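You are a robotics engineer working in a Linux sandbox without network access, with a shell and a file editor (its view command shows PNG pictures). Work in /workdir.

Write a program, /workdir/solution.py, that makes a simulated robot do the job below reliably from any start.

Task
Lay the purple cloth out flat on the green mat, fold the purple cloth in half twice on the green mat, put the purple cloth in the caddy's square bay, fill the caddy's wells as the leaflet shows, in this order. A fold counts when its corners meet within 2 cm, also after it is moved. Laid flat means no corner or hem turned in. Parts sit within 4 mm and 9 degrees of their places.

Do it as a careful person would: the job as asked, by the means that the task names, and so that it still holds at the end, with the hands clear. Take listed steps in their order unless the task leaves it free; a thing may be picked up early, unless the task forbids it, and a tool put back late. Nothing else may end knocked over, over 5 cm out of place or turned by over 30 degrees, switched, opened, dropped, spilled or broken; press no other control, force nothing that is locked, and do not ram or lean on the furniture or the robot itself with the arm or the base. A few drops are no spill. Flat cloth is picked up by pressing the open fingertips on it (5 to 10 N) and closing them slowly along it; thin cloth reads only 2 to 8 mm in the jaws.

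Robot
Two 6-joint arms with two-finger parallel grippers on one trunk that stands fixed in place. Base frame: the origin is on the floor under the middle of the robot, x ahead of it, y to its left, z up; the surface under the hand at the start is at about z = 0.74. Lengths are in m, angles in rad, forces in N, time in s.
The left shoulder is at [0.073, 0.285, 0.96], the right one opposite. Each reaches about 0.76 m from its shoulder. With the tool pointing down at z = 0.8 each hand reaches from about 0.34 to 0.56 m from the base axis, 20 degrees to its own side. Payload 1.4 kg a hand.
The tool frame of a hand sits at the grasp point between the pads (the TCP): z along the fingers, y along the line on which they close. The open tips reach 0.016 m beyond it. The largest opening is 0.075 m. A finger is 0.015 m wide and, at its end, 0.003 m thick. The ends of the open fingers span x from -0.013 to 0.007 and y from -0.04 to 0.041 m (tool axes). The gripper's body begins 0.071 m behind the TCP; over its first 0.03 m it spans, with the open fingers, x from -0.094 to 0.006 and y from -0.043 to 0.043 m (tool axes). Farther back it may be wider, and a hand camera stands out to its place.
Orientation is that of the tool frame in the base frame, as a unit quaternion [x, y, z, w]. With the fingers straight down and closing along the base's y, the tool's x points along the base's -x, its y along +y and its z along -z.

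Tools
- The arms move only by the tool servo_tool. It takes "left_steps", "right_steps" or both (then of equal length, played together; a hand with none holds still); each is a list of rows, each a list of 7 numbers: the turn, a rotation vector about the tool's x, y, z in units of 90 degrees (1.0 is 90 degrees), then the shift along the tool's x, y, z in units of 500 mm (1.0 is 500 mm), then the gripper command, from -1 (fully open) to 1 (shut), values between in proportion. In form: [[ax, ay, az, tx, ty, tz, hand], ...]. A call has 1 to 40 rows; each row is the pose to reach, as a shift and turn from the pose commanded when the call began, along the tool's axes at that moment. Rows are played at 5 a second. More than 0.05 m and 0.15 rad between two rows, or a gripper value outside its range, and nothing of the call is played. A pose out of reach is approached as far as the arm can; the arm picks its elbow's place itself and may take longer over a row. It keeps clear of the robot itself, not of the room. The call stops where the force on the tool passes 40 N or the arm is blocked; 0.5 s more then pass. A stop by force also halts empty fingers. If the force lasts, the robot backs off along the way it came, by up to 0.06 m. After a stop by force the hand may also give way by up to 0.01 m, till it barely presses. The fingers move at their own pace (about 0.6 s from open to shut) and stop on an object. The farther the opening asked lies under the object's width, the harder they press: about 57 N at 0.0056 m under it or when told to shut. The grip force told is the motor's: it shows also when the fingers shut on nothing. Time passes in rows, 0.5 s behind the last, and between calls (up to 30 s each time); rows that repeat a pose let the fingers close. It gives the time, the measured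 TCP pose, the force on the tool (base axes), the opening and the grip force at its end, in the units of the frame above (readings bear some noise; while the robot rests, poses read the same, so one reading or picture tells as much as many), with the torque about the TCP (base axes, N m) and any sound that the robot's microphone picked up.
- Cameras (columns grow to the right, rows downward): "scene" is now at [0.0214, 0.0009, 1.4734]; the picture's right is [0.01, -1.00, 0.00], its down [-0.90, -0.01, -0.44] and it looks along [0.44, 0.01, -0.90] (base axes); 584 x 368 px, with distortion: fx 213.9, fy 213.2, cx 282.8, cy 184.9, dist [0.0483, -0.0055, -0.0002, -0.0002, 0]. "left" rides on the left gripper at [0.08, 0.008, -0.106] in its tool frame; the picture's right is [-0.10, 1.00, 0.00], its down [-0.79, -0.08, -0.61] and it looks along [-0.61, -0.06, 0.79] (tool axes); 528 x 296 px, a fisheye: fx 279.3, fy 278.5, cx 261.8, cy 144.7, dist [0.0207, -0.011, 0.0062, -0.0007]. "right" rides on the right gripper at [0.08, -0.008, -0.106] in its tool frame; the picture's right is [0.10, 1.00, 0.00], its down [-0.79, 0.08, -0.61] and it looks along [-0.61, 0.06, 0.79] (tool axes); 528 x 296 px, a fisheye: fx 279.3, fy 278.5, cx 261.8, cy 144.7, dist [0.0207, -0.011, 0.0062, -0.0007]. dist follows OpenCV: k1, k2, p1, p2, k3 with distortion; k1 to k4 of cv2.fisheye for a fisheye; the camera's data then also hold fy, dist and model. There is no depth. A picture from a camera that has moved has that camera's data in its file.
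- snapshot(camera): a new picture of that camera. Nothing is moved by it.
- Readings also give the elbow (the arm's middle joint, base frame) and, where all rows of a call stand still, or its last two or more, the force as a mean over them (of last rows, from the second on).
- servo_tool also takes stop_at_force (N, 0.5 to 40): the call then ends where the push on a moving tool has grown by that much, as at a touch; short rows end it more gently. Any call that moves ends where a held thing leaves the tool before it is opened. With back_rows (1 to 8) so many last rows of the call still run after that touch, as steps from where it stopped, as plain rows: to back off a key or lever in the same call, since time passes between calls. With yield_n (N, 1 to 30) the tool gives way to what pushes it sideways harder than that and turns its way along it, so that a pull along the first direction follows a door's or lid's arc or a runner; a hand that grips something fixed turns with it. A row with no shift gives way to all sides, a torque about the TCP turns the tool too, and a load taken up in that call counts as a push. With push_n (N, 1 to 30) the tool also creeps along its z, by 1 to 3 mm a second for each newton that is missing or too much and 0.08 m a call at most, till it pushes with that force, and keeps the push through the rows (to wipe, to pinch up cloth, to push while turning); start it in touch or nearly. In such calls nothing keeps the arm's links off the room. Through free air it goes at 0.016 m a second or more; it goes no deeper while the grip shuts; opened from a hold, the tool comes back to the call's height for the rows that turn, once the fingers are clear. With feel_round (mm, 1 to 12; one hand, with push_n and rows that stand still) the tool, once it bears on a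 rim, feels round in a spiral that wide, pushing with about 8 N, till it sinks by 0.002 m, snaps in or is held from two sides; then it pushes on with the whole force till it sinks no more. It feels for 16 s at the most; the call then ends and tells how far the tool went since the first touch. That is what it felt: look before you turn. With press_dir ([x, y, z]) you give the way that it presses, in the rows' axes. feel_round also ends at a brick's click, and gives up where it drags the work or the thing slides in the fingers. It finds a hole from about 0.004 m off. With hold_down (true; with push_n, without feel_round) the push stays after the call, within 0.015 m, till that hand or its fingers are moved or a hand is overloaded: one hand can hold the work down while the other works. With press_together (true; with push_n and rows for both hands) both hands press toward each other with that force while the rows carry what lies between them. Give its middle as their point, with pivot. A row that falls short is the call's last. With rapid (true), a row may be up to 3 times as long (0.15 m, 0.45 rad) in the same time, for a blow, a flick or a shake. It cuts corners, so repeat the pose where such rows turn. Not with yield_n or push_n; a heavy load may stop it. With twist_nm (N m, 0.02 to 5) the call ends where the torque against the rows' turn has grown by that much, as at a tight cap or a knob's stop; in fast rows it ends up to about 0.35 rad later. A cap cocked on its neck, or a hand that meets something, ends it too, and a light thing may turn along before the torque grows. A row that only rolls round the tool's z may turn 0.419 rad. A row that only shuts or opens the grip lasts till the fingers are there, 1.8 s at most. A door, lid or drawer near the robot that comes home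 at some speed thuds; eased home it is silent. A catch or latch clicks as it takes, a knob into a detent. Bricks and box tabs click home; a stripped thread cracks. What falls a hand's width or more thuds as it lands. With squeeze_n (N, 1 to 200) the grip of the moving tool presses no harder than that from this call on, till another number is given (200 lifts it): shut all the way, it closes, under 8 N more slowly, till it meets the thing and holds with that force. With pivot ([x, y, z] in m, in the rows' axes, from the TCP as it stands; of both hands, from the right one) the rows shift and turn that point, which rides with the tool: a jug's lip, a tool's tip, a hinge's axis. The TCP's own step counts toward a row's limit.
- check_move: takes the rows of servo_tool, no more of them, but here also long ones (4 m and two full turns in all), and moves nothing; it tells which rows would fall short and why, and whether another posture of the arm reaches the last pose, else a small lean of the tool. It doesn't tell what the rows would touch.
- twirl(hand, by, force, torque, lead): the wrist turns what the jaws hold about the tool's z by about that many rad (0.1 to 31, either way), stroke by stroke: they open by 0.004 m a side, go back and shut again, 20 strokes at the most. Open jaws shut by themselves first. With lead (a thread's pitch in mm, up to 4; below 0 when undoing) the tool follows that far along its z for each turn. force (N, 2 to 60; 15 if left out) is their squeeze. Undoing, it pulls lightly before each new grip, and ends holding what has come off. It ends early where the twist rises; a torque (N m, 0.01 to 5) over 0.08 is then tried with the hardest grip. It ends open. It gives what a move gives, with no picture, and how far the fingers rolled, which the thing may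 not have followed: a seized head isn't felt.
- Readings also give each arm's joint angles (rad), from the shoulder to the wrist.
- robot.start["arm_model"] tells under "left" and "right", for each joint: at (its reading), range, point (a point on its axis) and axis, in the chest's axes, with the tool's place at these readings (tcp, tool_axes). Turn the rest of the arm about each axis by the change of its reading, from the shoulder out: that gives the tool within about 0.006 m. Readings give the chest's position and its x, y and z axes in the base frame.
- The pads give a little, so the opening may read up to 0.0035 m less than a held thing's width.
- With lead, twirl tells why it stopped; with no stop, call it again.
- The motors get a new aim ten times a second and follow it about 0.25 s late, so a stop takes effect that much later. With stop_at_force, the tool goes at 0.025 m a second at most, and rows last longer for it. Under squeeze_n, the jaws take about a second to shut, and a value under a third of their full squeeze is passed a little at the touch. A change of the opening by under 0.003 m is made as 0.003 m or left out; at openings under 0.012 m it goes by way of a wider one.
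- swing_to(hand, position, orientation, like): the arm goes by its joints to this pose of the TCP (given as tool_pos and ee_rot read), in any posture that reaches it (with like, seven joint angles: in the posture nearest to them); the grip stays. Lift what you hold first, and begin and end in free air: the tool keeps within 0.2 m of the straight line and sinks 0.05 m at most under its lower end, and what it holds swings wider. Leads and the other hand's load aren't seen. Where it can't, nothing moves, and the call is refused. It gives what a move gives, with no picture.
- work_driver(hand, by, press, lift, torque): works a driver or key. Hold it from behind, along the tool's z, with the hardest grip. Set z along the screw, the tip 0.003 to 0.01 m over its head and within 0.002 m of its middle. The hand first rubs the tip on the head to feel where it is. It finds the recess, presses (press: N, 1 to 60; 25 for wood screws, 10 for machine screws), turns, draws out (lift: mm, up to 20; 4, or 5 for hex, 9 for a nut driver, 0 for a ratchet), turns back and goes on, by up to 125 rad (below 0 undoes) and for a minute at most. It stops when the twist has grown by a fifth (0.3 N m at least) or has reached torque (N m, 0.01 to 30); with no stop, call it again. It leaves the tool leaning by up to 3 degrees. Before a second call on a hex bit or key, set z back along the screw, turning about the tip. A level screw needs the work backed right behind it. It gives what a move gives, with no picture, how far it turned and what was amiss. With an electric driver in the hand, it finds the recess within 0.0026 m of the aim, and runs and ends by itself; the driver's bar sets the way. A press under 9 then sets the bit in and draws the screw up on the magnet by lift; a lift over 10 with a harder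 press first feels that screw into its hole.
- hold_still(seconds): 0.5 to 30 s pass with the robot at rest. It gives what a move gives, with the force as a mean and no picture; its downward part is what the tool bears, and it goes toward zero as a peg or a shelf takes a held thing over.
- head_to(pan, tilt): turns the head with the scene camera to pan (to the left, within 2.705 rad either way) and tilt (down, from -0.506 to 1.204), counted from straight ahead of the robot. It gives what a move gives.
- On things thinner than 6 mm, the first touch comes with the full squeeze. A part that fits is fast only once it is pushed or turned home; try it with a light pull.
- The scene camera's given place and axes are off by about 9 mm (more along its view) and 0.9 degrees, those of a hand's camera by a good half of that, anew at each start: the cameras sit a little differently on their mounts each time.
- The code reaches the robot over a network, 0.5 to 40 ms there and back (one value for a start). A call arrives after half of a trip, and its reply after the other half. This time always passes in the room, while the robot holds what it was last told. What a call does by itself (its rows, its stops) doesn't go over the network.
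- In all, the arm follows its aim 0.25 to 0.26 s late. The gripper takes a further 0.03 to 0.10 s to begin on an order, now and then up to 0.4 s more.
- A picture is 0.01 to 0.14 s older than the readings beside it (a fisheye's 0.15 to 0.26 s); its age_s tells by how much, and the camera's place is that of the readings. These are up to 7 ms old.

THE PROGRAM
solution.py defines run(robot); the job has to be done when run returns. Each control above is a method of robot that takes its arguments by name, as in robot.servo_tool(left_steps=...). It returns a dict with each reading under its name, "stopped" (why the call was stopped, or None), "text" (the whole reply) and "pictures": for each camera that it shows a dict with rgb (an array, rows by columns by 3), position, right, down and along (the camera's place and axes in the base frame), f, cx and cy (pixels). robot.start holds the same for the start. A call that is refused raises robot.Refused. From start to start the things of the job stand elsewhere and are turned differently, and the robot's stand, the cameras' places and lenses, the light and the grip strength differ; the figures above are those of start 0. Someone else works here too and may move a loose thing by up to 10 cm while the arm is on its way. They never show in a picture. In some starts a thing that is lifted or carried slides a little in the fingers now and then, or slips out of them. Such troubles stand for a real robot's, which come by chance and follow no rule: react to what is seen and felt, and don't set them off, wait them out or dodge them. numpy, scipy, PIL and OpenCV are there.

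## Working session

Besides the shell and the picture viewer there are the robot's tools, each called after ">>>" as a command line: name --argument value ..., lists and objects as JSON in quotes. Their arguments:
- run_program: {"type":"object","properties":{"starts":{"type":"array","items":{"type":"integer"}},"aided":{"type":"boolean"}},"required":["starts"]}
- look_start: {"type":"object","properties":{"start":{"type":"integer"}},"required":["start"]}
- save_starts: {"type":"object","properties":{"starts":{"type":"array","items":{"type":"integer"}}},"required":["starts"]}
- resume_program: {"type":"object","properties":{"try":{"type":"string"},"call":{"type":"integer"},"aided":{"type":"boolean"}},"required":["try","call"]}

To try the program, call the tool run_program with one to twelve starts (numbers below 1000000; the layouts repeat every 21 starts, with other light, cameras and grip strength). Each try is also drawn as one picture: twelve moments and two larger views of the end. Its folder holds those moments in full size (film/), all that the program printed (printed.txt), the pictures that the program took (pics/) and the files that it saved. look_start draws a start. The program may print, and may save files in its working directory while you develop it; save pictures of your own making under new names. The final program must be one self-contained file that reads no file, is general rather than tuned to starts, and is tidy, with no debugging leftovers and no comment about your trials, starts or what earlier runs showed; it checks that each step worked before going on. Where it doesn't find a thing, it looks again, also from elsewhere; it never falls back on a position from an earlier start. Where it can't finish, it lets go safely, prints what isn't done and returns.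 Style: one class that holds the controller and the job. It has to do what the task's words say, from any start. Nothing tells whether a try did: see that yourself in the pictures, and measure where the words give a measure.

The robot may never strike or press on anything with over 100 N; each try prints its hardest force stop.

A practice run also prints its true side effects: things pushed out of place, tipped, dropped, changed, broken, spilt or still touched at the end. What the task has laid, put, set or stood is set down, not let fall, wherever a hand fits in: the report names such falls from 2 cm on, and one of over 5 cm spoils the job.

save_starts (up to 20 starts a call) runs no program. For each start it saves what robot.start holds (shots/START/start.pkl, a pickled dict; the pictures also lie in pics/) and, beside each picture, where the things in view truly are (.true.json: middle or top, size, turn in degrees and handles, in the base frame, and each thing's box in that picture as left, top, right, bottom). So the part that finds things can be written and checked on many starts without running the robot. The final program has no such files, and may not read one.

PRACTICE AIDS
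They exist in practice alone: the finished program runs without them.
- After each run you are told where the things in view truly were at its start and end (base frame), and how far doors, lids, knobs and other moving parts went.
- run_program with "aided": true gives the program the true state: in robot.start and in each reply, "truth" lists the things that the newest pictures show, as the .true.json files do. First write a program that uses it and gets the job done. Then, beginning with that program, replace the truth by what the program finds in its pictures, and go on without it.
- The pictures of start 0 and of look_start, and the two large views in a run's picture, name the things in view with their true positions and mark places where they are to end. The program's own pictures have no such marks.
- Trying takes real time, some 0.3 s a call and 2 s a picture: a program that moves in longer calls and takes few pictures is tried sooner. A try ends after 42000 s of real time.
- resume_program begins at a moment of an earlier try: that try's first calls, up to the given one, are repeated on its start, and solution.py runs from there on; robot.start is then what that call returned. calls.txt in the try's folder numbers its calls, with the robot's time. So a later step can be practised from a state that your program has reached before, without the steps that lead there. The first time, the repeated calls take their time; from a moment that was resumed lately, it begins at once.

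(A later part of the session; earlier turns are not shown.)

```bash
cd /workdir && cat src/p3_ctl.py
```

```text
class Packer:
    """Controls the two arms and does the job with them."""

    def __init__(self, robot):
        self.robot = robot
        self.reply = robot.start
        self.command = {hand: self.joints(hand) for hand in SIDE}
        self.adrift = set(SIDE)
        self.opening = {hand: FULL_OPENING for hand in SIDE}
        self.errors = {hand: np.zeros(len(ARM_SPREAD)) for hand in SIDE}
        self.mount = {hand: camera_on_tool(hand, np.zeros(6)) for hand in SIDE}
        self.sightings = {hand: [] for hand in SIDE}
        self.scene_change = np.zeros(6)
        self.pan = self.gaze = None
        self.mat = self.sheet = None
        self.caddy = None
        self.folds = 0
        self.poses, self.held = {}, {}
        self.seated, self.lost = [], {}

    # ---- Moving the arms ---------------------------------------------------------------
    def read_pose(self, hand):
        return (np.array(self.reply[hand + "_tool_pos"], float),
                Rotation.from_quat(self.reply[hand + "_ee_rot"]).as_matrix())

    def joints(self, hand):
        return inverse(hand, self.read_pose(hand))[0]

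    def pose(self, hand):
        """The true place of the fingertips and the tool's true axes, as far as they are known."""
        point, axes = true_pose(hand, self.joints(hand), self.errors[hand])
        return point + axes @ TIP, axes

    def width(self, hand):
        return self.reply[hand + "_gripper_width"]

    def solve(self, hand, pose):
        """The joint readings at which the fingertips are truly at `pose`, and the reach left over."""
        goal = reading = pose[0] - pose[1] @ TIP, pose[1]
        for _ in range(3):
            q = inverse(hand, reading)[0]
            read, true = forward(hand, q), true_pose(hand, q, self.errors[hand])
            reading = goal[0] + read[0] - true[0], read[1] @ true[1].T @ goal[1]
        return inverse(hand, reading)

    def reach(self, hand, tip, axes, spare=0.08, give=0.0):
        """The pose with the fingertips at `tip` that the arm can take with the least change of `axes`.

        Where no axes will do, the tips may fall short by up to `give`.
        """
        q = self.solve(hand, (tip, axes))[0]
        read, true = forward(hand, q), true_pose(hand, q, self.errors[hand])
        across, stretch = towards(bearing(hand, tip) - np.pi / 2), unit(np.cross(axes[:, 2], tip - arm_base(hand)))
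        for lean, hinge in product(np.arange(0, 1.5, 0.02), (stretch, -across, across, towards(np.pi / 2))):
            trial = turn(lean * hinge) @ axes
            for _ in range(2):
                q, margin = inverse(hand, (tip - trial @ TIP + read[0] - true[0], read[1] @ true[1].T @ trial))
                trial = trial @ about_z(SIDE[hand] * (q[5] - np.clip(q[5], -MOST_ROLL, MOST_ROLL)))
            if margin > spare - 0.05 and self.solve(hand, (tip, trial))[1] > spare:
                return tip, trial
        if give > 0:
            return self.reach(hand, tip + 0.006 * unit(arm_base(hand) + [0.3, 0, 0] - tip), axes, spare, give - 0.006)
        raise Trouble(f"the {hand} hand cannot reach {np.round(tip, 2).tolist()}")

    def choose(self, hand, options, opening, moved=(), room=(-1, 0.004)):
        """The cheapest of these options (cost, poses, ...) whose poses the arm reaches with room for fingers and hand."""
        for option in sorted(options, key=lambda option: option[0]):
            if all(inverse(hand, (pose[0] - pose[1] @ TIP, pose[1]))[1] > -0.2 and self.solve(hand, pose)[1] > 0.1
                   and np.greater(self.clearance(pose, opening, moved), room).all() for pose in option[1]):
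                return option[1:]
        raise Trouble(f"the {hand} hand has no pose with enough room")

    def play(self, commands, openings=None, **options):
        """Plays equally long lists of joint commands. Tells whether they ran to their end."""
        count = len(next(iter(commands.values())))
        table = {hand: np.c_[np.r_[[self.command[hand]], rows],
                             np.r_[self.opening[hand],
                                   np.broadcast_to((openings or {}).get(hand, self.opening[hand]), count)]]
                 for hand, rows in commands.items()}

        def rows_at(hand, times):
            rows = np.array([np.interp(times, np.arange(count + 1), column) for column in table[hand].T]).T
            return rows, [forward(hand, row)[:2] for row in rows]

        times = np.arange(count + 1.0)
        for limits in ((0.047, 0.142), (0.049, 0.147), (0.049, 0.147)):
            sizes = np.max([[stride(a, b, *limits) for a, b in zip(poses, poses[1:])]
                            for _, poses in (rows_at(hand, times) for hand in table)], 0)
            times = np.concatenate([[0]] + [np.linspace(a, b, int(size) + 2)[1:] for a, b, size in zip(times, times[1:], sizes)])
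        for chunk in np.array_split(times[1:], (len(times) + 38) // 40):
            steps = {}
            for hand in table:
                (point, axes, _), (rows, poses) = forward(hand, self.command[hand]), rows_at(hand, chunk)
                steps[hand + "_steps"] = [np.r_[turn_of(axes.T @ pose[1]) / (np.pi / 2), axes.T @ (pose[0] - point) / 0.5,
                                                np.clip(1 - 2 * row[6] / FULL_OPENING, -1, 1)].tolist() for row, pose in zip(rows, poses)]
                self.command[hand], self.opening[hand] = rows[-1, :6], rows[-1, 6]
            self.reply = self.robot.servo_tool(**steps, **options)
            cut_short = self.reply["stopped"] or any("out of reach" in key for key in self.reply)
            if cut_short or "push_n" in options:
                self.command.update({hand: self.joints(hand) for hand in commands})
                self.adrift |= set(commands)
            if cut_short:
                return False
        return True

    def drive(self, paths, openings=None, rest=0, **options):
        """Takes the joints along their paths, leading each by as much as its friction holds it back."""
        commands = {}
        for hand, path in paths.items():
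            last = self.joints(hand)
            lead, commands[hand] = self.command[hand] - last, []
            limits = np.clip(lead, -1.7 * JOINT_LAG, -JOINT_LAG), np.clip(lead, JOINT_LAG, 1.7 * JOINT_LAG)
            for q in list(path) + [path[-1]] * rest:
                lead, last = np.clip(lead + 3 * (q - last), *limits), q
                commands[hand].append(q + lead)
        return self.play(commands, openings, **options)

    def follow(self, routes, step=0.03, openings=None, rest=0, adapt=False, **options):
        """Moves the fingertips in straight lines, the hands passing their n-th poses together.

        With `adapt` the hands lean and roll away from the given axes where their reach calls for it.
        """
        paths, last = {hand: [] for hand in routes}, {hand: self.pose(hand) for hand in routes}
        for stage in zip(*routes.values()):
            goals = dict(zip(routes, stage))
            count = 1 + int(max(stride(last[hand], goals[hand], step, min(0.12, 6 * step)) for hand in goals))
            for hand, goal in goals.items():
                poses = [between(last[hand], goal, (i + 1) / count) for i in range(count)]
                paths[hand] += [self.solve(hand, self.reach(hand, *pose, give=0.03) if adapt else pose)[0]
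                                for pose in poses]
            last = goals
        return self.drive(paths, openings, rest, **options)

    def swing(self, goals, openings=None, rest=0):
        """Moves the hands through free air, each joint turning evenly."""
        ends = {hand: (self.joints(hand), self.solve(hand, goal)[0]) for hand, goal in goals.items()}
        count = 1
        for hand in goals:
            poses = [forward(hand, q)[:2] for q in np.linspace(*ends[hand], 9)]
            count = max(count, 1 + int(8 * max(stride(a, b, 0.045, 0.135) for a, b in zip(poses, poses[1:]))))
        return self.drive({hand: np.linspace(*ends[hand], count + 1)[1:] for hand in goals}, openings, rest)

    def settle(self, goals, tolerance=0.0015, tries=3):
        """Works off what the joints' friction leaves between the fingertips and their goal points."""
        for _ in range(tries):
            commands = {}
            for hand, goal in goals.items():
                miss, (point, axes), q = goal - self.pose(hand)[0], self.read_pose(hand), self.joints(hand)
                if np.linalg.norm(miss) > tolerance:
                    change = inverse(hand, (point + miss, axes))[0] - q
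                    slack = np.maximum(JOINT_LAG - np.sign(change) * (self.command[hand] - q), 0)
                    commands[hand] = [self.command[hand] + change + 0.8 * slack * np.clip(change / 0.002, -1, 1)]
            if not commands or not self.play(commands):
                return

    def press(self, hands, force=7.0):
        """Lowers fingertips that are about to touch till they bear on what lies under them."""
        heights = {hand: np.inf for hand in hands}
        for _ in range(8):
            commands = {}
            for hand, before in heights.items():
                heights[hand], push = self.pose(hand)[0][2], self.reply[hand + "_force"][2]
                if push < force or (push < 2 * force and before - heights[hand] > 0.0012):
                    point, axes, _ = forward(hand, self.command[hand])
                    depth = np.clip(0.0015 * (force - push), 0.003, 0.008)
                    commands[hand] = [inverse(hand, (point - depth * UP, axes))[0]]
            if not commands or not self.play(commands):
                return

    def grip(self, openings, rows=1, **options):
        widths = {hand: np.linspace(self.opening[hand], end, rows + 1)[1:] for hand, end in openings.items()}
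        return self.play({hand: [self.command[hand]] * rows for hand in openings}, widths, **options)

    def rise(self, *hands, z=0.9):
        """Lifts the hands clear, and there pins down any command that a stop has left unknown."""
        poses = {hand: self.pose(hand) for hand in hands}
        routes = {hand: [(at_height(tip, z), axes)] for hand, (tip, axes) in poses.items() if tip[2] < z - 0.01}
        if routes:
            self.follow(routes, 0.03, adapt=True)
        for hand in sorted(self.adrift & set(hands)):
            q = self.joints(hand)
            with suppress(self.robot.Refused):
                self.reply = self.robot.swing_to(
                    hand=hand, position=list(self.reply[hand + "_tool_pos"]),
                    orientation=list(self.reply[hand + "_ee_rot"]), like=list(self.reply[hand + "_joint angles"]))
                self.command[hand] = q
                self.adrift.remove(hand)

    def park(self, *hands):
        """Takes the hands out of the scene camera's sight."""
        hands = hands or tuple(SIDE)
        self.rise(*hands)
        self.swing({hand: (arm_base(hand) + [0.02, 0.23 * SIDE[hand], 0.015], tool_axes(1.48 * SIDE[hand], 0.1))
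                    for hand in hands}, {hand: FULL_OPENING for hand in hands})

    # ---- Looking -----------------------------------------------------------------------
    def snapshot(self, camera):
        view = make_view(self.robot.snapshot(camera=camera)["pictures"][camera])
        if camera in SIDE:
            read_axes = view.pose[1] @ camera_on_tool(camera, np.zeros(6))[1].T
            view.joints, view.opening = inverse(camera, (self.read_pose(camera)[0], read_axes))[0], self.width(camera)
        return view

    def landmarks(self, eye, things):
        edges = mat_edges(self.mat) if "mat" in things else []
        if "caddy" in things and np.linalg.norm(eye[:2] - self.caddy[:2]) < 0.42:
            edges += caddy_edges(self.caddy, eye, self.seated)
        return edges

    def turn_head(self, pan):
        if pan != self.pan:
            self.robot.head_to(pan=float(pan), tilt=1.0)
            self.reply, self.pan = self.robot.hold_still(seconds=0.5), pan

    def scene(self, aside=0.0):
        """A picture from the head, registered on the mat."""
        self.turn_head(self.gaze + aside)
        view = self.snapshot("scene")
        given = view.pose

        def pose_for(change):
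            return compose(given, nudged((np.zeros(3), np.eye(3)), self.scene_change + change))

        change, _, count = fit_edges(view, pose_for, lambda eye: mat_edges(self.mat),
                                     np.array([0.002] * 3 + [0.004] * 3), (4, 2.5))
        view.pose = pose_for(change if count > 30 else np.zeros(6))
        return view

    def look(self, hand, things=("mat", "caddy")):
        """A picture from a resting hand, registered on the edges of these things."""
        self.reply = self.robot.hold_still(seconds=0.5)
        view = self.snapshot(hand)
        self.register(hand, view, things)
        return view

    def register(self, hand, view, things, coarse=False):
        """Finds the hand's true pose from its picture, and learns the arm's errors from it."""
        mount = self.mount[hand]
        tool, fingers = true_pose(hand, view.joints, self.errors[hand]), hand_mask(view, mount, view.opening)
        view.pose = compose(tool, mount)
        view.hidden = np.max([fingers] + [part_mask(view, part, compose(tool, (foot + TIP, axes))) for part, (foot, axes) in self.held.items()]
                             + [part_mask(view, part, pose) / 2 for part, pose in self.poses.items() if part not in self.held], 0)
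        spread, reaches, rings = np.array([0.003] * 3 + [0.007] * 3), (7, 4, 2.5), 1 if "mat" in things else 2
        if coarse:
            spread, reaches, rings = np.array([0.015] * 3 + [0.05] * 3), (45, 30, 18, 10, 6, 3, 2.5), 0
        change, weight, view.support = search_edges(view, lambda change: compose(nudged(tool, change), mount),
                                                    lambda eye: self.landmarks(eye, things), spread, reaches, rings)
        view.tool, view.hidden = nudged(tool, change), fingers
        view.pose = compose(view.tool, mount)
        if view.support >= 25:
            certainty = np.linalg.inv(4 * np.linalg.inv(weight + np.diag(spread ** -2.0) / 50)
                                      + np.diag([0.0008] * 3 + [0.002] * 3) ** 2)
            self.sightings[hand].append((view.joints, view.tool, np.linalg.cholesky(certainty).T))
            self.fit_arm(hand)

    def fit_arm(self, hand):
        """Fits the arm's errors to its sightings, most closely in postures like the last one."""
        errors, last = self.errors[hand], self.sightings[hand][-1][0]
        for _ in range(3):
            slopes, misses = [np.diag(1 / ARM_SPREAD)], [-errors / ARM_SPREAD]
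            for q, seen, weight in self.sightings[hand][-40:]:
                pose, slope = true_pose(hand, q, errors, slopes=True)
                miss = weight @ np.r_[seen[0] - pose[0], turn_of(seen[1] @ pose[1].T)]
                trust = 1 / np.sqrt(1 + miss @ miss / 12) / np.hypot(1, np.linalg.norm(q - last) / 0.3)
                slopes.append(trust * weight @ slope)
                misses.append(trust * miss)
            errors = errors + np.linalg.lstsq(np.concatenate(slopes), np.concatenate(misses), rcond=None)[0]
        self.errors[hand] = errors

    def viewpoint(self, hand, target, away=0.3, roll=0.0, lowest=0.865, slant=0.0):
        """A reachable pose from which the hand's camera sees `target` just clear of the fingertips."""
        facing, (eye, lens) = bearing(hand, target), self.mount[hand]
        sight, options = unit(lens @ [0, -0.27, 1]), []
        for swivel, lean in product((0, 0.5, -0.5, 1, -1), np.arange(-0.7, 0.75, 0.05)):
            axes = tool_axes(facing, lean, roll + swivel)
            cost = abs(np.arccos(-(axes @ sight)[2]) - slant) + abs(swivel)
            options += [(cost + 3 * extra, (target - axes @ (eye + (away + extra) * sight - TIP), axes))
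                        for extra in np.arange(0, 0.2, 0.02)]
        for _, pose in sorted(options, key=lambda option: option[0]):
            if pose[0][2] >= lowest and distance(hand, pose[0]) > 0.15 and inverse(hand, (pose[0] - pose[1] @ TIP, pose[1]))[1] > 0.25:
                return pose
        raise Trouble(f"the {hand} hand cannot look at {np.round(target, 2).tolist()}")

    def find_mat(self):
        """Turns the head till the mat is found, then centres it between mat and caddy."""
        for pan in (0.0, 0.6, -0.6):
            self.turn_head(pan)
            view = self.snapshot("scene")
            steps = np.arange(-1.0, 1.0, 0.004)
            points = grid((0, 0, 0), steps[steps > 0.05], steps, MAT_Z)
            green = cv2.morphologyEx((sample(view.green, project(view, points)) > 0.5).astype(np.uint8),
                                     cv2.MORPH_OPEN, np.ones((5, 5), np.uint8))
            count, labels, stats, _ = cv2.connectedComponentsWithStats(green)
            if count < 2 or stats[1:, 4].max() * 0.004 ** 2 < 0.08:
                continue
            patch = points[labels == 1 + stats[1:, 4].argmax()]
            yaw = wrap(np.radians(cv2.minAreaRect(patch[:, :2].astype(np.float32))[2]), np.pi / 2)
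            square = local(patch, (0, 0, yaw))
            middle = place([square[:, 0].max() - MAT_HALF, square[:, 1].min() + MAT_HALF, 0], (0, 0, yaw))
            self.mat = np.r_[middle[:2], yaw]
            self.gaze = heading(place([0, -0.2, TABLE_Z], self.mat))
            self.turn_head(self.gaze)
            view = self.snapshot("scene")
            given, frame = view.pose, self.mat

            def pose_for(change):
                eye, axes = compose(given, nudged((np.zeros(3), np.eye(3)), change))
                moved = frame + change[6:]
                return place(local(eye, moved), frame), about_z(-change[8]) @ axes

            change, _, count = fit_edges(view, pose_for, lambda eye: mat_edges(frame),
                                         np.array([0.007] * 3 + [0.01] * 3 + [0.05, 0.05, 0.1]), (12, 7, 4, 2.5))
            if count > 60:
                self.mat, self.scene_change = frame + change[6:], change[:6]
                return
        raise Trouble("the green mat is not to be seen")

    def calibrate(self, hand):
        """Learns how the camera sits on the hand and how the arm errs, from views of the mat."""
        corner = place([-0.08, -0.1 if hand == "left" else -0.22, MAT_Z], self.mat)
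        shots = [(corner, 0.36, 0.0, 0.6), (corner, 0.36, 1.0, 0.6), (corner, 0.36, -1.0, 0.6),
                 (place([0.18, -0.2, MAT_Z], self.mat), 0.3, 0.0, 0.8),
                 (place([0.16, 0.16 if hand == "left" else -0.2, MAT_Z], self.mat), 0.3, 0.5 * SIDE[hand], 0.5),
                 (place([-0.15, -0.2, MAT_Z], self.mat), 0.3, -0.4, 0.3)]
        views = []
        for target, away, roll, slant in shots:
            with suppress(Trouble):
                pose = self.viewpoint(hand, target, away, roll, 0.885, slant)
                self.swing({hand: pose}, {hand: 0.0 if len(views) % 2 else FULL_OPENING}, rest=2)
                views.append(self.snapshot(hand))
        shift, spread = np.zeros(6), np.array([0.004] * 3 + [0.006] * 3)
        for reach in (22, 12, 6, 3, 2):
            matches = [(view, *match_edges(view, finger_edges(view.opening), reach, camera_on_tool(hand, shift)))
                       for view in views]

            def misfit(trial):
                mount = camera_on_tool(hand, trial)
                return np.concatenate([((project(view, points, mount) - pixels) * normals).sum(1) * 4 / reach
                                       for view, points, pixels, normals in matches] + [trial / spread])

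            shift = least_squares(misfit, shift, loss="soft_l1", x_scale=spread).x
        self.mount[hand] = camera_on_tool(hand, shift)
        for coarse in (True, True, False):
            self.sightings[hand] = []
            for view in views:
                self.register(hand, view, ("mat",), coarse)
        if len(self.sightings[hand]) < 3:
            raise Trouble(f"the {hand} hand's camera does not find the mat")
```

```bash
cd /workdir && cat src/p0_head.py src/p6_job.py src/tail.py && cat dev/e60.py && cat dev/variant.txt && cat dd.sh d3.sh
```

```text
"""Lay the purple cloth flat, fold it twice, stow it in the caddy and fill the caddy's wells.

The green mat anchors the frame in which everything is measured. Each hand picture is
registered on the edges of the mat and the caddy, and these registrations keep a model of
each arm's errors up to date, so that all goals can be given as true poses.
"""
from collections import namedtuple
from contextlib import contextmanager, suppress
from functools import lru_cache
from itertools import combinations, product
from types import SimpleNamespace

import cv2
import numpy as np
from scipy.optimize import least_squares
from scipy.spatial.distance import cdist
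from scipy.spatial.transform import Rotation

# ---- The robot -------------------------------------------------------------------------
SIDE = {"left": 1, "right": -1}
JOINT_RANGE = np.array([[-2.583, 3.019], [-1.536, 2.059], [0.035, 3.054],
                        [-1.536, 1.536], [0.035, 3.107], [-2.059, 2.059]])
JOINT_LAG = np.array([0.005, 0.016, 0.012, 0.007, 0.007, 0.006])
MOST_ROLL = 1.92
UPPER_ARM, FOREARM, WRIST_DROP = 0.264, np.array([0.245, 0.0, 0.06]), 0.074
WRIST_TO_TCP = np.array([0.0439, 0.0, 0.1663])
DOWN = np.diag([-1.0, 1.0, -1.0])
UP = np.array([0.0, 0.0, 1.0])
FULL_OPENING = 0.075
TIP = np.array([0.0, 0.0, 0.016])
# Outline of the finger on the +y side as the hand camera sees it; y counts from its pad.
FINGER = np.array([[0.0082, 0.0221, -0.0532], [0.0072, 0.0071, -0.0141], [0.0054, 0.0033, 0.016],
                   [0.0046, 0.0007, 0.016], [-0.0052, 0.0006, 0.016], [-0.0166, 0.0003, 0.0004],
                   [-0.0393, 0.0008, -0.0276]])
# Balls round the wrist, the gripper, its camera and its fingers: place in the tool frame and radius.
HAND_BALLS = np.array([[-0.045, 0, -0.167, 0.055], [-0.042, 0, -0.068, 0.08], [0.082, 0, -0.118, 0.04], [-0.017, 0, -0.003, 0.052]])
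SHOULDER_PLATE = ([-1, -0.42, 0.8], [0.146, 0.42, 0.845])
# Spread of an arm's errors: joint zeros, sag of joints 2 to 5, base place and tilt, tool place and tilt.
ARM_SPREAD = np.array([0.02, 0.03, 0.03, 0.04, 0.04, 0.04, 0.003, 0.003, 0.015, 0.015,
                       0.02, 0.02, 0.01, 0.012, 0.015, 0.02, 0.002, 0.002, 0.003, 0.007, 0.007, 0.007])

# ---- The things of the job -------------------------------------------------------------
TABLE_Z, MAT_Z, MAT_HALF = 0.74, 0.741, 0.22
# The caddy's own frame: x away from the robot, y from the wells towards the square bay.
CADDY_HALF = np.array([0.0965, 0.1575])
BAY_MIDDLE, BAY_HALF, BAY_Z, WALL_Z = np.array([0.0, 0.061]), 0.0925, 0.745, 0.77
BLOCK_Z, WELL_Z = 0.766, 0.746
WELLS = np.array([[-0.060, -0.0665, 0.026], [0.002, -0.0665, 0.023], [0.060, -0.0665, 0.020],
                  [-0.068, -0.1265, 0.012], [-0.027, -0.1265, 0.014], [0.018, -0.1265, 0.016],
                  [0.066, -0.1265, 0.018]])
# The hands keep out of the room behind the caddy, where the leaflet leans.
LEAFLET_ROOM = ([0.135, -0.3, 0], [1, 0.3, 1.02])
# The parts in the leaflet's order. For shares of the height, `profile` gives the share of the radius, `band` the
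# edges of a label, and `looks` the logarithms of red and blue over green and the brightness beside the table's.
Part = namedtuple("Part", "name step well radius height profile band looks")
TIN = (0, 0.91), (0.04, 0.97), (0.72, 0.97), (0.74, 1), (0.96, 1), (1, 0.94)
BOTTLE = (0, 0.9), (0.02, 1), (0.72, 1), (0.82, 0.58), (0.98, 0.58), (1, 0.52)
BRUSH = (0, 0.88), (0.02, 1), (0.6, 1), (0.62, 0.93), (0.74, 0.86), (0.98, 0.98), (1, 0.9)
PARTS = (
    Part("chrome paste tin", 1, 1, 0.022, 0.040, TIN, (), ((0.4, 0.7, 0, 0.22), (0.7, 0.8, 0, 0.22), (1, 0.75, 0.03, 0.5))),
    Part("wax tin", 1, 0, 0.025, 0.040, TIN, (), ((0.4, 0.17, -0.4, 0.28), (0.7, 0.17, -0.45, 0.28), (1, 0.17, -0.35, 0.62))),
    Part("alloy polish bottle", 2, 2, 0.019, 0.085, BOTTLE, (0.46, 0.6),
         ((0.12, 0, -0.02, 0.55), (0.36, 0, -0.02, 0.67), (0.53, 0, -0.02, 0.34), (0.68, 0, 0, 0.75), (0.9, 0, 0, 0.85), (1, 0, 0, 1.3))),
    Part("spoke brush", 3, 4, 0.013, 0.075, BRUSH, (0.61, 0.74),
         ((0.15, 0.22, -0.36, 0.33), (0.48, 0.22, -0.36, 0.36), (0.88, 0.04, -0.03, 0.2), (1, 0.06, -0.04, 0.34))),
    Part("touch-up paint bottle", 3, 3, 0.011, 0.060, BOTTLE, (0.44, 0.7),
         ((0.15, 0, -0.03, 0.22), (0.56, 0, 0, 0.55), (0.85, 0, 0, 0.2), (1, 0, 0, 0.33))),
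    Part("saddle soap bottle", 4, 6, 0.017, 0.080, BOTTLE, (0.24, 0.41),
         ((0.12, -0.3, -0.22, 0.27), (0.32, -0.05, -0.05, 0.5), (0.52, -0.4, -0.28, 0.3), (0.68, -0.4, -0.28, 0.32),
          (0.9, -0.48, -0.32, 0.3), (1, -0.4, -0.26, 0.52))),
    Part("visor spray bottle", 4, 5, 0.015, 0.090, BOTTLE, (0.24, 0.4),
         ((0.12, -0.22, 0.33, 0.3), (0.32, -0.03, 0.05, 0.55), (0.52, -0.28, 0.42, 0.36), (0.68, -0.3, 0.44, 0.37),
          (0.9, -0.4, 0.52, 0.33), (1, -0.3, 0.46, 0.54))))
CLOTH_SIDE, CLOTH_Z, STRIP_Z, STACK_Z, RAISED_Z = 0.30, 0.745, 0.747, 0.755, 0.763
# A part is tilted by this angle as it enters its well.
DIP = 0.13
# The least x at which an upright hand can pinch a hem beside the robot's shoulder plate.
NEAREST_CORNER = (0.28, 0.32, 0.39, 0.45), (0.22, 0.25, 0.25, 0.215)
# In a bite at the cloth's edge, the outer fingertip comes down this far beside it.
OUTSIDE = 0.011
CORNER_BITE, STRIP_BITE = 0.032, 0.029
SPLAY = 0.1
STACK_BITE, STACK_TILT = 0.048, 0.15
# The folded cloth is drawn by a spot this far from the middle of its edge, away from the stiff closed corner.
STOW_ASIDE = -0.008
# It trails as if it ran on an axle this far behind the fingers.
TOWED_LENGTH = 0.1
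# In the first fold, the hands start to lay the hanging cloth down this far before the middle of its place.
STRIP_START = 0.155
# A corner of the cloth's outline as seen from `eye`; `share` tells how much of a disc round it is cloth.
Corner = namedtuple("Corner", "point outward share eye")


class Trouble(Exception):
    """A step did not work out."""


    # ---- The job -----------------------------------------------------------------------
    def get_bearings(self):
        self.park()
        self.find_mat()
        for hand in SIDE:
            self.calibrate(hand)
            self.park(hand)
        self.survey_table()
        self.sheet = self.best_place([CLOTH_SIDE / 2] * 2, self.sheet_strains)

    def let_go(self):
        """Sets down whatever the hands still hold, and takes them out of the way."""
        for part in list(self.held):
            tip, axes = self.carrying_pose(part, spot_under(part, self.poses[part]), self.pose("right")[1])
            self.rise("right")
            self.follow({"right": [(at_height(tip, 0.9), axes), (tip, axes)]}, 0.015, adapt=True)
            self.release_part(part)
        self.put_down_cloth()

    def work(self):
        """Does the steps in their order, and says which of them are not done."""
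        steps = [(self.get_bearings, "finding the things"), (self.pack_cloth, "folding and stowing the cloth"),
                 (self.fill_wells, "filling the wells")]
        try:
            while steps:
                steps[0][0]()
                del steps[0]
        except (Trouble, self.robot.Refused) as trouble:
            print(f"Not done: {', '.join(name for _, name in steps)} ({trouble}).")
        with suppress(Trouble, self.robot.Refused):
            self.let_go()


def run(robot):
    Packer(robot).work()
hook('plan_towing',after=lambda j,r,h,*a: setattr(j,'pt',h[0]+'%.1f'%r[0][1][2,0]))
hook('stow',after=lambda j,r,*a: D(j.pt))
hook('scoop_corner',after=lambda j,r,h,*a: D('sc%.1f'%(1e3*j.width(h))))
hook('bite',after=lambda j,r,g,*a,**k: D('w'+'/'.join('%.1f'%(1e3*j.width(h)) for h in g)))
def experiment(j):
    if j.reply['t']>1:
        V=nextv(); back(j,*V['at']); j.folds=V.get('folds',j.folds); lf=j.lay_flat; j.lay_flat=lambda: (setattr(j,'lay_flat',lf),j.survey_cloth())[1]
    else: begin(j)
    j.pack_cloth(); bayshot(j)
    if FULL: D('PARTS'); mark(j,'parts'); j.fill_wells(); j.survey_cloth()
[dict(at=('145_start61',43))]
#!/bin/bash
cd /workdir; for d in $(ls -dt runs/*_start* | head -$1 | tac); do echo -n "${d:5:3}s${d#*start} "; grep -v "MARK\|^cad" $d/dbg.txt | tr '\n' ';' | cut -c1-${2:-300}; done; date +%T
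#!/bin/bash
cd /workdir; python3 - "$@" <<'P'
import sys,glob,os,re
for d in sorted(glob.glob('runs/*_start*'),key=os.path.getmtime)[-int(sys.argv[1]):]:
    t=open(d+'/dbg.txt').read().replace('the ','').replace(' bottle',''); a,_,b=t.partition('PARTS')
    a=';'.join(l.strip() for l in a.split('\n') if l.strip() and not re.match('cad|WRONG|MARK',l))
    dips=len(re.findall(r'^n\d+\(',b,re.M))
    b=';'.join(l.strip() for l in b.split('\n') if l.strip() and not re.match(r'cad|WRONG|#|l\d|n\d|-?\d|OK|CADDY',l))
    print(d[5:].replace('_start','s'),a[:620],'|| dips',dips,b[:330].replace('MARK end ','@'))
P
```

```bash
cd /workdir && cat dev/cl.py dev/half.py dev/full.py dev/devtools.py && ls runs | tail -15 && nproc
```

```text
import glob
def M(j,x,y,z=.742): return place([x,y,z],j.mat)
def mm(j,P): return np.round(local(P,j.mat)*1e3).astype(int).tolist()
def rep(j,h,tag=''):
    R=j.pose(h)[1]
    D(tag,h,'tip',mm(j,j.pose(h)[0]),'w %.1f'%(1e3*j.width(h)),'F',j.reply[h+'_force'],'y_z %.2f x_z %.2f'%(R[2,1],R[2,0]),'n',j.robot.n)
def variant(): return eval(open('/workdir/dev/variant.txt').read())
def back(j,run,tag):
    restore(j,f'/workdir/runs/{run}/state_{tag}.pkl')
    for e in pickle.load(open(f'/workdir/runs/{run}/log.pkl','rb')): j.robot.truth.update({t['name']:t for t in e['truth'] or [] if 'cloth' not in t['name'] and t['name'] not in j.robot.truth})
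def tc(j,tag):
    c=j.robot.truth['purple cloth']; P=np.round(local(c['own_corners'],true_mat(j))*1e3).astype(int)
    D(tag,P.tolist(),'open',c['lies_open'],'top',c['top_z']); return P
def hook(name,before=None,after=None):
    f=getattr(Packer,name)
    def g(j,*a,**k):
        if before: before(j,*a,**k)
        r=f(j,*a,**k)
        if after: after(j,r,*a,**k)
        return r
    setattr(Packer,name,g)
def who(): return [f.name for f in traceback.extract_stack() if f.name not in('g','<lambda>','who','look','scene','<dictcomp>','<listcomp>')][-1]
hook('look',after=lambda j,v,h,*a,**k: keep(j,v,who()+' '+h[0]+str(j.robot.n)))
hook('scene',after=lambda j,v,*a,**k: keep(j,v,'scene'+str(j.robot.n)))
def nextv():
    V=variant(); n=int(open('/workdir/dev/count.txt').read()); open('/workdir/dev/count.txt','w').write(str(n+1)); D(V[n%len(V)].get('n',n)); return V[n%len(V)]
def gaps(j,tag):
    c=j.robot.truth['purple cloth']; P=np.round(local(c['own_corners'],true_mat(j))*1e3).astype(int)[:,:2]
    if tag=='f1': D(tag,'A-D',*(P[0]-P[3]),'B-C',*(P[1]-P[2]),'top',c['top_z'])
    else: D(tag,'C',*P[2],'A',*(P[0]-P[2]),'B',*(P[1]-P[2]),'D',*(P[3]-P[2]),'MAX',round(cdist(P,P).max()),'top',c['top_z'])
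FULL=False
FULL=True

# ======== development harness ========
import pickle, os, sys, time, traceback
np.set_printoptions(precision=4,suppress=True,linewidth=170)
_dbg=open('dbg.txt','w') if not globals().get('OFFLINE') else sys.stdout
import builtins
def D(*a): builtins.print(*a,file=_dbg,flush=True)
if not globals().get('OFFLINE'): print=lambda t: D(t.replace('Trying again, as ','')[:-1])
class Spy:
    def __init__(s,robot): s.r=robot; s.start=robot.start; s.Refused=robot.Refused; s.n=0; s.pics=[]; s.lag=[]; s.truth={}; s.take(robot.start); s.job=None
    def take(s,r):
        for t in r.get('truth') or []: s.truth[t['name']]=t
    def __getattr__(s,k):
        def f(**a):
            r=getattr(s.r,k)(**a); s.n+=1; s.take(r)
            if k=='servo_tool': s.lag+=[np.r_[SIDE[h],len(a[h+'_steps']),s.job.command[h],np.delete(r[h+'_joint angles'],2),r[h+'_force'],r[h+'_tool_pos']] for h in SIDE if h+'_steps' in a and h not in s.job.adrift and not r['stopped']]
            if k=='snapshot': s.pics.append(dict(n=s.n,cam=a['camera'],pic=r['pictures'][a['camera']],reply={k:v for k,v in s.job.reply.items() if k!='pictures'},truth=r.get('truth')))
            elif r.get('stopped') or any('out of reach' in x for x in r): D('!%d'%s.n,(r.get('stopped') or '').split(';')[0][15:].replace(' (right hand):','r').replace(' (left hand):','l').replace('the ','')[:22],*[x[0]+':'+r[x].split(': ')[-1].replace('the arm would ','')[:17] for x in r if 'out of reach' in x])
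            if 'blocked' in (r.get('stopped') or ''): D(r['stopped'],r['left_force'],r['right_force'],r['left_tool_pos'],r['left_joint angles'],s.job.command['left'])
            return r
        return f
def state(j): return {k:({PARTS.index(p):f for p,f in v.items()} if k=='poses' else [PARTS.index(p) for p in v] if k=='seated' else v) for k,v in j.__dict__.items() if k not in('robot','reply','held','ruled_out','lost','last_view','lay_flat')}
def mark(j,tag):
    pickle.dump(state(j),open(f'state_{tag}.pkl','wb')); D('MARK',tag,j.robot.n,'t',round(j.reply['t']))
def restore(j,path):
    j.adrift=set(); j.__dict__.update(pickle.load(open(path,'rb')))
    j.poses={PARTS[i]:f for i,f in j.poses.items()}; j.poses.update({PARTS[i]:(f,np.eye(3)) for i,f in j.__dict__.pop('feet',{}).items()}); j.seated=[PARTS[i] for i in j.seated]
    if j.gaze is None: j.gaze=j.pan=heading(place([0,-.2,0],j.mat))
    if 'aim' in j.__dict__: j.command={h:inverse(h,p)[0] for h,p in j.__dict__.pop('aim').items()}
def keep(j,view,tag=''):
    [e for e in j.robot.pics if e['pic']['rgb'] is view.rgb][0].update(pose=view.pose,tag=tag,hidden=view.hidden>0,tool=getattr(view,'tool',None),mat=j.mat,caddy=j.caddy); return view
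def true_mat(j):
    T=j.robot.truth; m=np.array(T['green mat']['top']); d=np.array(T["caddy's square bay"]['top'])-m
    if not hasattr(j,'tm'): j.tm=np.r_[m[:2],heading(d)-np.arctan2(-.479,.030)]
    return j.tm
def mine(j,P): return place(local(P,true_mat(j)),j.mat)
def cloth(j,tag=''):
    keep(j,j.scene(),tag); c=j.robot.truth.get('purple cloth')
    if c: D(tag,'corners',np.round(local(c['own_corners'],true_mat(j))*1e3).astype(int).tolist(),'open',c['lies_open'],'top',c['top_z']); return mine(j,c['own_corners'])
def run(robot):
    spy=Spy(robot); j=Packer(spy); spy.job=j
    try: experiment(j)
    except Exception as e: D('EXC',repr(e),[f'{f.name}:{f.lineno}' for f in traceback.extract_tb(e.__traceback__) if f.name not in('g','run')])
    np.save('lag.npy',spy.lag); pickle.dump(spy.pics,open('log.pkl','wb')); mark(j,'end'); robot.head_to(pan=2.5,tilt=-.4)
    with suppress(Exception): j.rise(*SIDE); j.swing({h:(arm_base(h)+[0,.4*SIDE[h],.25],tool_axes(1.6*SIDE[h],1.3)) for h in SIDE})
    [robot.snapshot(camera=c) for c in('scene','left','right')]
153_start61
154_start61
155_start61
156_start100
156_start101
156_start102
156_start103
156_start104
156_start85
156_start86
156_start90
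156_start93
156_start94
156_start95
156_start99
2
```

```bash
cd /workdir && cat dev/ca.py dev/pa.py && cat src/p2_vis.py | sed -n '/def cloth_shape/,$p' | head -170
```

```text
def TT(j): return mine(j,j.robot.truth['purple cloth']['own_corners'])
def gaps(j,tag=''):
    P=np.round(local(TT(j),j.mat)*1e3).astype(int)[:,:2]; f=lambda v:'%d/%d'%tuple(v)
    D(tag+('A%s B%s'%(f(P[0]-P[3]),f(P[1]-P[2])) if j.folds==1 else 'A%s B%s D%s M%d'%(f(P[0]-P[2]),f(P[1]-P[2]),f(P[3]-P[2]),round(cdist(P,P).max()))))
def _sc(j,s):
    keep(j,s.view,'Xc%d'%j.folds); n=j.robot.n; pickle.dump(state(j),open(f'state_{n}.pkl','wb')); z=cloth_box(s,j.mat[2])[1]; c=j.robot.truth['purple cloth']; T=TT(j)
    if c['lies_open']>.6: D('@%d'%n,'open',c['lies_open'],'s%.0f'%(1e3*np.linalg.norm(T-np.roll(T,1,0),axis=1).min())+('' if j.lies_flat(s) else ' NOTFLAT'))
    elif j.folds: gaps(j,'@%d '%n+('' if j.looks_folded(s) else 'ODD%s%.2f '%(ii(z),s.area/z.prod())))
hook('survey_cloth',after=_sc)

def begin(j):
    j.park(); j.find_mat(); true_mat(j); TC(j)
    for h in SIDE: j.calibrate(h); j.park(h)
    j.survey_table(); j.sheet=j.best_place([.15,.15],j.sheet_strains)
def bayshot(j):
    h='right'; j.rise(h); j.swing({h:j.viewpoint(h,place([.02,.061,.76],j.caddy),.3)},{h:FULL_OPENING}); keep(j,j.look(h),'XBay')
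    D('C'+ii(local(TT(j)[2],j.caddy)[:2]-BAY_MIDDLE),'top',j.robot.truth['purple cloth']['top_z'])
def _t0(j,*a): j.snapshot('left'); j.T0=TT(j)
def _t1(j,r,h,raised,end,shift):
    T=TT(j); a=local(j.T0,end); b=local(T,r); D('tow%.0f'%(1e3*np.linalg.norm(shift))+ii(local(at_height(r,0),end)[:2])+'%.0fdeg'%np.degrees(r[2]-end[2]))
hook('tow_strip',before=_t0,after=_t1)
def TP(j,p): 
    t=j.robot.truth[p.name]; return at_height(mine(j,t['centre']),t['foot_top_z'][0]),t['tilt']
def TC(j):
    c=j.robot.truth["caddy's square bay"]
    if not hasattr(j,'c0'): j.c0=c['yaw']
    f=np.r_[mine(j,c['top'])[:2],j.mat[2]+np.radians(c['yaw']-j.c0)]; return np.r_[place([0,-.061,0],f)[:2],f[2]]
def TW(j,p): return place(at_height(WELLS[p.well],WELL_Z),TC(j))
def ii(v): return '(%s)'%' '.join('%.0f'%(1e3*x) for x in v)
hook('spot_part',after=lambda j,r,p,*a: D('\n#'+p.name[:5],'' if r else 'NOTFOUND'))
hook('measure_caddy',after=lambda j,r: D('cad'+ii(j.caddy-TC(j))))
hook('grasp_part',after=lambda j,r,p,t,a,*x: D('l%.1f h%.0f'%(np.arccos(-a[2,2]),1e3*(j.pose('right')[0][2]-.74))))
def _lu(j,r,p,g): D('n1()')
hook('line_up',after=_lu)
_last={}
def _sv(j,v):
    keep(j,v,'XS')
    for q in PARTS:
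        if q not in j.seated:
            P,t=TP(j,q); P[2]=.74; f=j.poses[q]
            if np.linalg.norm(P-_last.get(q,P))>.004: D('MOVED',q.name[:5],ii((P-_last[q])[:2]),t)
            _last[q]=P
            if np.linalg.norm(P-spot_under(q,f))>.025 or (t>45)!=(f[1][2,2]<.5): D('WRONG',q.name[:5],ii((spot_under(q,f)-P)[:2]),'L' if f[1][2,2]<.5 else 'U')
    c=TC(j)
    if np.abs(c-_last.get('c',c)).max()>.01: D('CADDY',ii(local(at_height(c,0),_last['c'])[:2]),'%.0fdeg'%np.degrees(c[2]-_last['c'][2]))
    _last['c']=c
hook('survey_table',after=_sv)
hook('slide_caddy',before=lambda j,s: D('\n#slide',ii(s[:2])))
hook('set_aside',before=lambda j,p: D('aside'))
_cw=Packer.check_well
def cw(j,p):
    try: _cw(j,p)
    finally: P,t=TP(j,p); D('OK' if t<5 and P[2]<.749 else 'BAD %s %d'%(ii(P-TW(j,p)),t))
Packer.check_well=cw
def cloth_shape(view, frame, xs, ys, z):
    """The cloth's outline, area and corners within a patch of the table, or None."""
    points, step = grid(frame, xs, ys, z), xs[1] - xs[0]
    pixels = project(view, points)
    hidden = sample(view.hidden, pixels, 1) > 0
    hidden[[0, -1]] = hidden[:, [0, -1]] = True
    mask = ((sample(view.purple, pixels) > 0.5) & ~hidden).astype(np.uint8)
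    contours = cv2.findContours(mask, cv2.RETR_EXTERNAL, cv2.CHAIN_APPROX_NONE)[0]
    contour = max(contours, key=cv2.contourArea, default=None)
    if contour is None or cv2.contourArea(contour) * step ** 2 < 0.0004:
        return None
    mask = cv2.drawContours(np.zeros(mask.shape, np.float32), [contour], -1, 1, -1)
    columns, rows = contour[:, 0].T
    disc = cv2.getStructuringElement(cv2.MORPH_ELLIPSE, (2 * round(0.016 / step) + 1,) * 2).astype(np.float32)
    share = cv2.filter2D(mask, -1, disc / disc.sum())[rows, columns]
    inside = cv2.filter2D(mask[..., None] * points, -1, disc / disc.sum())[rows, columns] / share[:, None]
    free = cv2.distanceTransform((~hidden).astype(np.uint8), cv2.DIST_L2, 3)[rows, columns] * step > 0.008
    edge, corners = points[rows, columns], []
    for i in np.argsort(share):
        near = np.linalg.norm(edge - edge[i], axis=1) < 0.022
        if share[i] > 0.49:
            break
        if free[i] and share[i] <= share[near].min():
            corners.append(Corner(edge[i], unit(at_height(edge[i] - inside[i], 0)), share[i], view.pose[0]))
        free &= ~near
    return SimpleNamespace(edge=edge, corners=corners, area=mask.sum() * step ** 2,
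                           middle=points[mask > 0].mean(0), view=view)


def hem_shadow(view, a, b):
    """How clearly a step in brightness, as at a hem that lies on top, runs over the cloth from a to b."""
    share, across = np.linspace(0.1, 0.9, 30)[:, None], unit(np.cross(UP, b - a))
    offsets = np.arange(-0.012, 0.013, 0.004)
    lines = np.array([a + share * (b - a) + (first + share * (last - first) + 4 * bow * share * (1 - share)) * across
                      for first in offsets for last in offsets for bow in offsets])
    pixels = [project(view, lines + offset * across) for offset in (-0.009, -0.003, 0.003, 0.009)]
    steps = np.diff([np.log(sample(view.value, spot) + 0.02) for spot in pixels], axis=0)
    step = np.clip((steps[1] - (steps[0] + steps[2]) / 2) / 0.12, -1, 1)
    inside = cv2.erode(view.purple, np.ones((3, 3), np.uint8))
    return np.abs((step * sample(inside, pixels[0]) * sample(inside, pixels[3])).mean(1)).max()


def cloth_near(view, point, half=0.08):
    steps = np.arange(-half, half, 0.001)
    shape = cloth_shape(view, (point[0], point[1], 0), steps, steps, point[2])
    if shape is None:
        raise Trouble("the cloth is not where it was expected")
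    return shape


def corner_near(view, point, outward, within=0.035):
    """The cloth's corner that points `outward` close to `point`."""
    costs = [(np.linalg.norm(corner.point - point) + 0.3 * corner.share, corner)
             for corner in cloth_near(view, point).corners
             if corner.outward @ outward > 0.6 and np.linalg.norm(corner.point - point) < within]
    if not costs:
        raise Trouble("a corner of the cloth is not where it was expected")
    return min(costs, key=lambda entry: entry[0])[1]


def outer_corner(view, point, facing, side):
    """The near corner, on this side, of a box round all the layers that end close to `point`."""
    edge = local(cloth_near(view, point, 0.04).edge, (0, 0, facing))
    return place([np.percentile(edge[:, 0], 5), np.percentile(edge[:, 1], 50 + 45 * side), point[2]], (0, 0, facing))


def edge_near(view, point, inward):
    """Where a line through `point` along the heading `inward` enters the cloth."""
    edge = local(cloth_near(view, point, 0.035).edge, (*point[:2], inward))
    return point + np.percentile(edge[np.argsort(np.abs(edge[:, 1]))[:32], 0], 20) * towards(inward)


def corner_at(corner, z):
    """The corner moved along its line of sight to another height."""
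    ray = corner.point - corner.eye
    return corner._replace(point=corner.eye + ray * (z - corner.eye[2]) / ray[2])


def cloth_box(shape, yaw):
    """The smallest box round the cloth: its frame, its sides, and the cloth's own corners in it.

    The corners come in the order near right, near left, far left, far right.
    """
    turned = np.radians(cv2.minAreaRect(shape.edge[:, :2].astype(np.float32))[2])
    yaw += wrap(turned - yaw, np.pi / 2)
    edge = local(shape.edge, (0, 0, yaw))
    frame = np.r_[place((edge.min(0) + edge.max(0)) / 2, (0, 0, yaw))[:2], yaw]
    corners = shape.edge[(edge[:, :2] @ [[-1, -1, 1, 1], [-1, 1, 1, -1]]).argmax(0)]
    return frame, np.ptp(edge[:, :2], axis=0), corners


def caddy_guess(view, mat):
    """The frame at which a slate-blue patch of the caddy's size stands out best from the table."""
    step, best = 0.004, (0.45, None)
    slate = ((view.value < 0.6) & (view.blue - view.red > 0.04) & (view.blue < 0.3) & (view.red > -0.25)).astype(np.float32)
    slate -= view.value > 0.65
    inner = tuple(int(size) | 1 for size in 2 * CADDY_HALF[::-1] / step)
    outer = inner[0] + 10, inner[1] + 10
    for yaw in mat[2] + np.arange(-0.6, 0.61, 0.03):
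        points = grid((*place([0, -0.45, 0], mat)[:2], yaw), np.arange(-0.32, 0.32, step), np.arange(-0.45, 0.45, step), BLOCK_Z)
        patch = sample(slate, project(view, points))
        inside, whole = (cv2.boxFilter(patch, -1, size, normalize=False, borderType=cv2.BORDER_CONSTANT) for size in (inner, outer))
        score = inside / np.prod(inner) - (whole - inside) / (np.prod(outer) - np.prod(inner))
        if score.max() > best[0]:
            best = score.max(), np.r_[points.reshape(-1, 3)[score.argmax(), :2], yaw]
    return best[1]


def part_radius(part, share):
    return part.radius * np.interp(share, *zip(*part.profile))


def edge_field(view, blur):
    """For each pixel, the doubled direction of the edge through it, as long as that edge is clear (0 to 1)."""
    image = np.sqrt(view.colour)
    x, y = (cv2.Sobel(image, cv2.CV_32F, *order, scale=1 / 8) for order in ((1, 0), (0, 1)))
    field = cv2.GaussianBlur(np.dstack([(y * y - x * x).sum(2), -2 * (x * y).sum(2), (x * x + y * y).sum(2)]), (0, 0), blur)
    return field[..., :2] / (field[..., 2:] + 0.012 ** 2)


def part_misfit(view, part, feet, axis):
    """For each of these places of its foot, how badly the part's colours and outline fit the picture (0 to 1)."""
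    sight, lying = view.pose[0] - feet - part.height / 2 * axis, 1 - axis[2]
    across = unit(np.cross(axis, sight))
    front = np.cross(across, axis)

    def pixels(share, angle, scale=1.0):
        facing = np.where((share == 0) | (share == 1), np.sign(sight @ axis)[:, None], 1)
        spoke = np.cos(angle) * facing * front + np.sin(angle) * across
        return project(view, feet + share * part.height * axis + scale * part_radius(part, share) * spoke)

    def average(misfit, spots, share, unknown):
        sunk = (feet[:, 2] == WELL_Z) & (share[..., 0] * part.height < BLOCK_Z - WELL_Z)
        return np.select([sunk, sample(view.hidden, spots, 1) > 0.5], [0.65 * unknown + lying, unknown], misfit).mean(0)

    looks = np.repeat(part.looks[:-1] if lying > 0.5 else part.looks, 4, 0)[:, None]
    share, angle = looks[..., :1], np.resize([-0.9, -0.3, 0.3, 0.9], (len(looks), 1, 1))
    spots = pixels(share, angle * np.where(share == 1, 2.6, 1), np.where(share == 1, 0.55, 1))
    colours = sample(np.dstack([view.red, view.blue, np.log(view.value + 0.02)]), spots)
    tint, level = looks[..., 1:3], looks[..., 3]
    shade = colours[..., 2] - np.log(level)
    shade -= np.clip(np.median(shade, 0), -0.7 + 0.4 * lying, 0.1 + 0.5 * lying)
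    extreme = (level == level.max()) * 1.0 - (level == level.min())
    misfit = (((colours[..., :2] - tint) ** 2).sum(2) / (0.05 + 0.33 * np.linalg.norm(tint, axis=2)) ** 2
              + (shade / np.where(shade * extreme > 0, 1.5, 0.2)) ** 2)
    inside = average(misfit / (misfit + 3), spots, share, 0.45)

    rim = [(share, side * np.pi / 2, 0.002, 0) for share in (0.07, 0.2, 0.35, 0.5, 0.65, 0.77, 0.9) for side in (1, -1)]
    rim += [(end, np.pi * end + angle, 0, 0.01) for end in (0, 1) for angle in (-1.0, -0.5, 0, 0.5, 1.0)]
    rim += [(share, angle, 0, 0.01) for share in part.band for angle in (-0.7, 0, 0.7)]
    share, angle, up, round_ = np.array(rim).T[..., None, None]
    spots = pixels(share, angle)
    x, y = np.moveaxis(unit(pixels(share + up, angle + round_) - spots), -1, 0)
    field = sample(edge_field(view, 0.0008 * view.focal[0] / np.linalg.norm(sight, axis=1).mean()), spots)
    return (inside + average(1 - field[..., 0] * (x * x - y * y) - field[..., 1] * 2 * x * y, spots, share, 0.8)) / 2


def part_guesses(views, part, spots, headings):
    """The part standing, or lying with its top towards one of `headings`, with its middle over each of `spots`.

    Gives the misfits and the feet, each by posture and spot, and the axes of each posture.
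    """
    postures = [np.eye(3)] + [lying_axes(angle) for angle in headings]
    feet = [spots] + [spots + part.radius * UP - part.height / 2 * towards(angle) for angle in headings]
    misfits = [np.mean([part_misfit(view, part, row, axes[:, 2]) for view in views], 0) + 0.02 * (1 - axes[2, 2])
               for row, axes in zip(feet, postures)]
    return np.array(misfits), feet, postures


def part_mask(view, part, pose):
```

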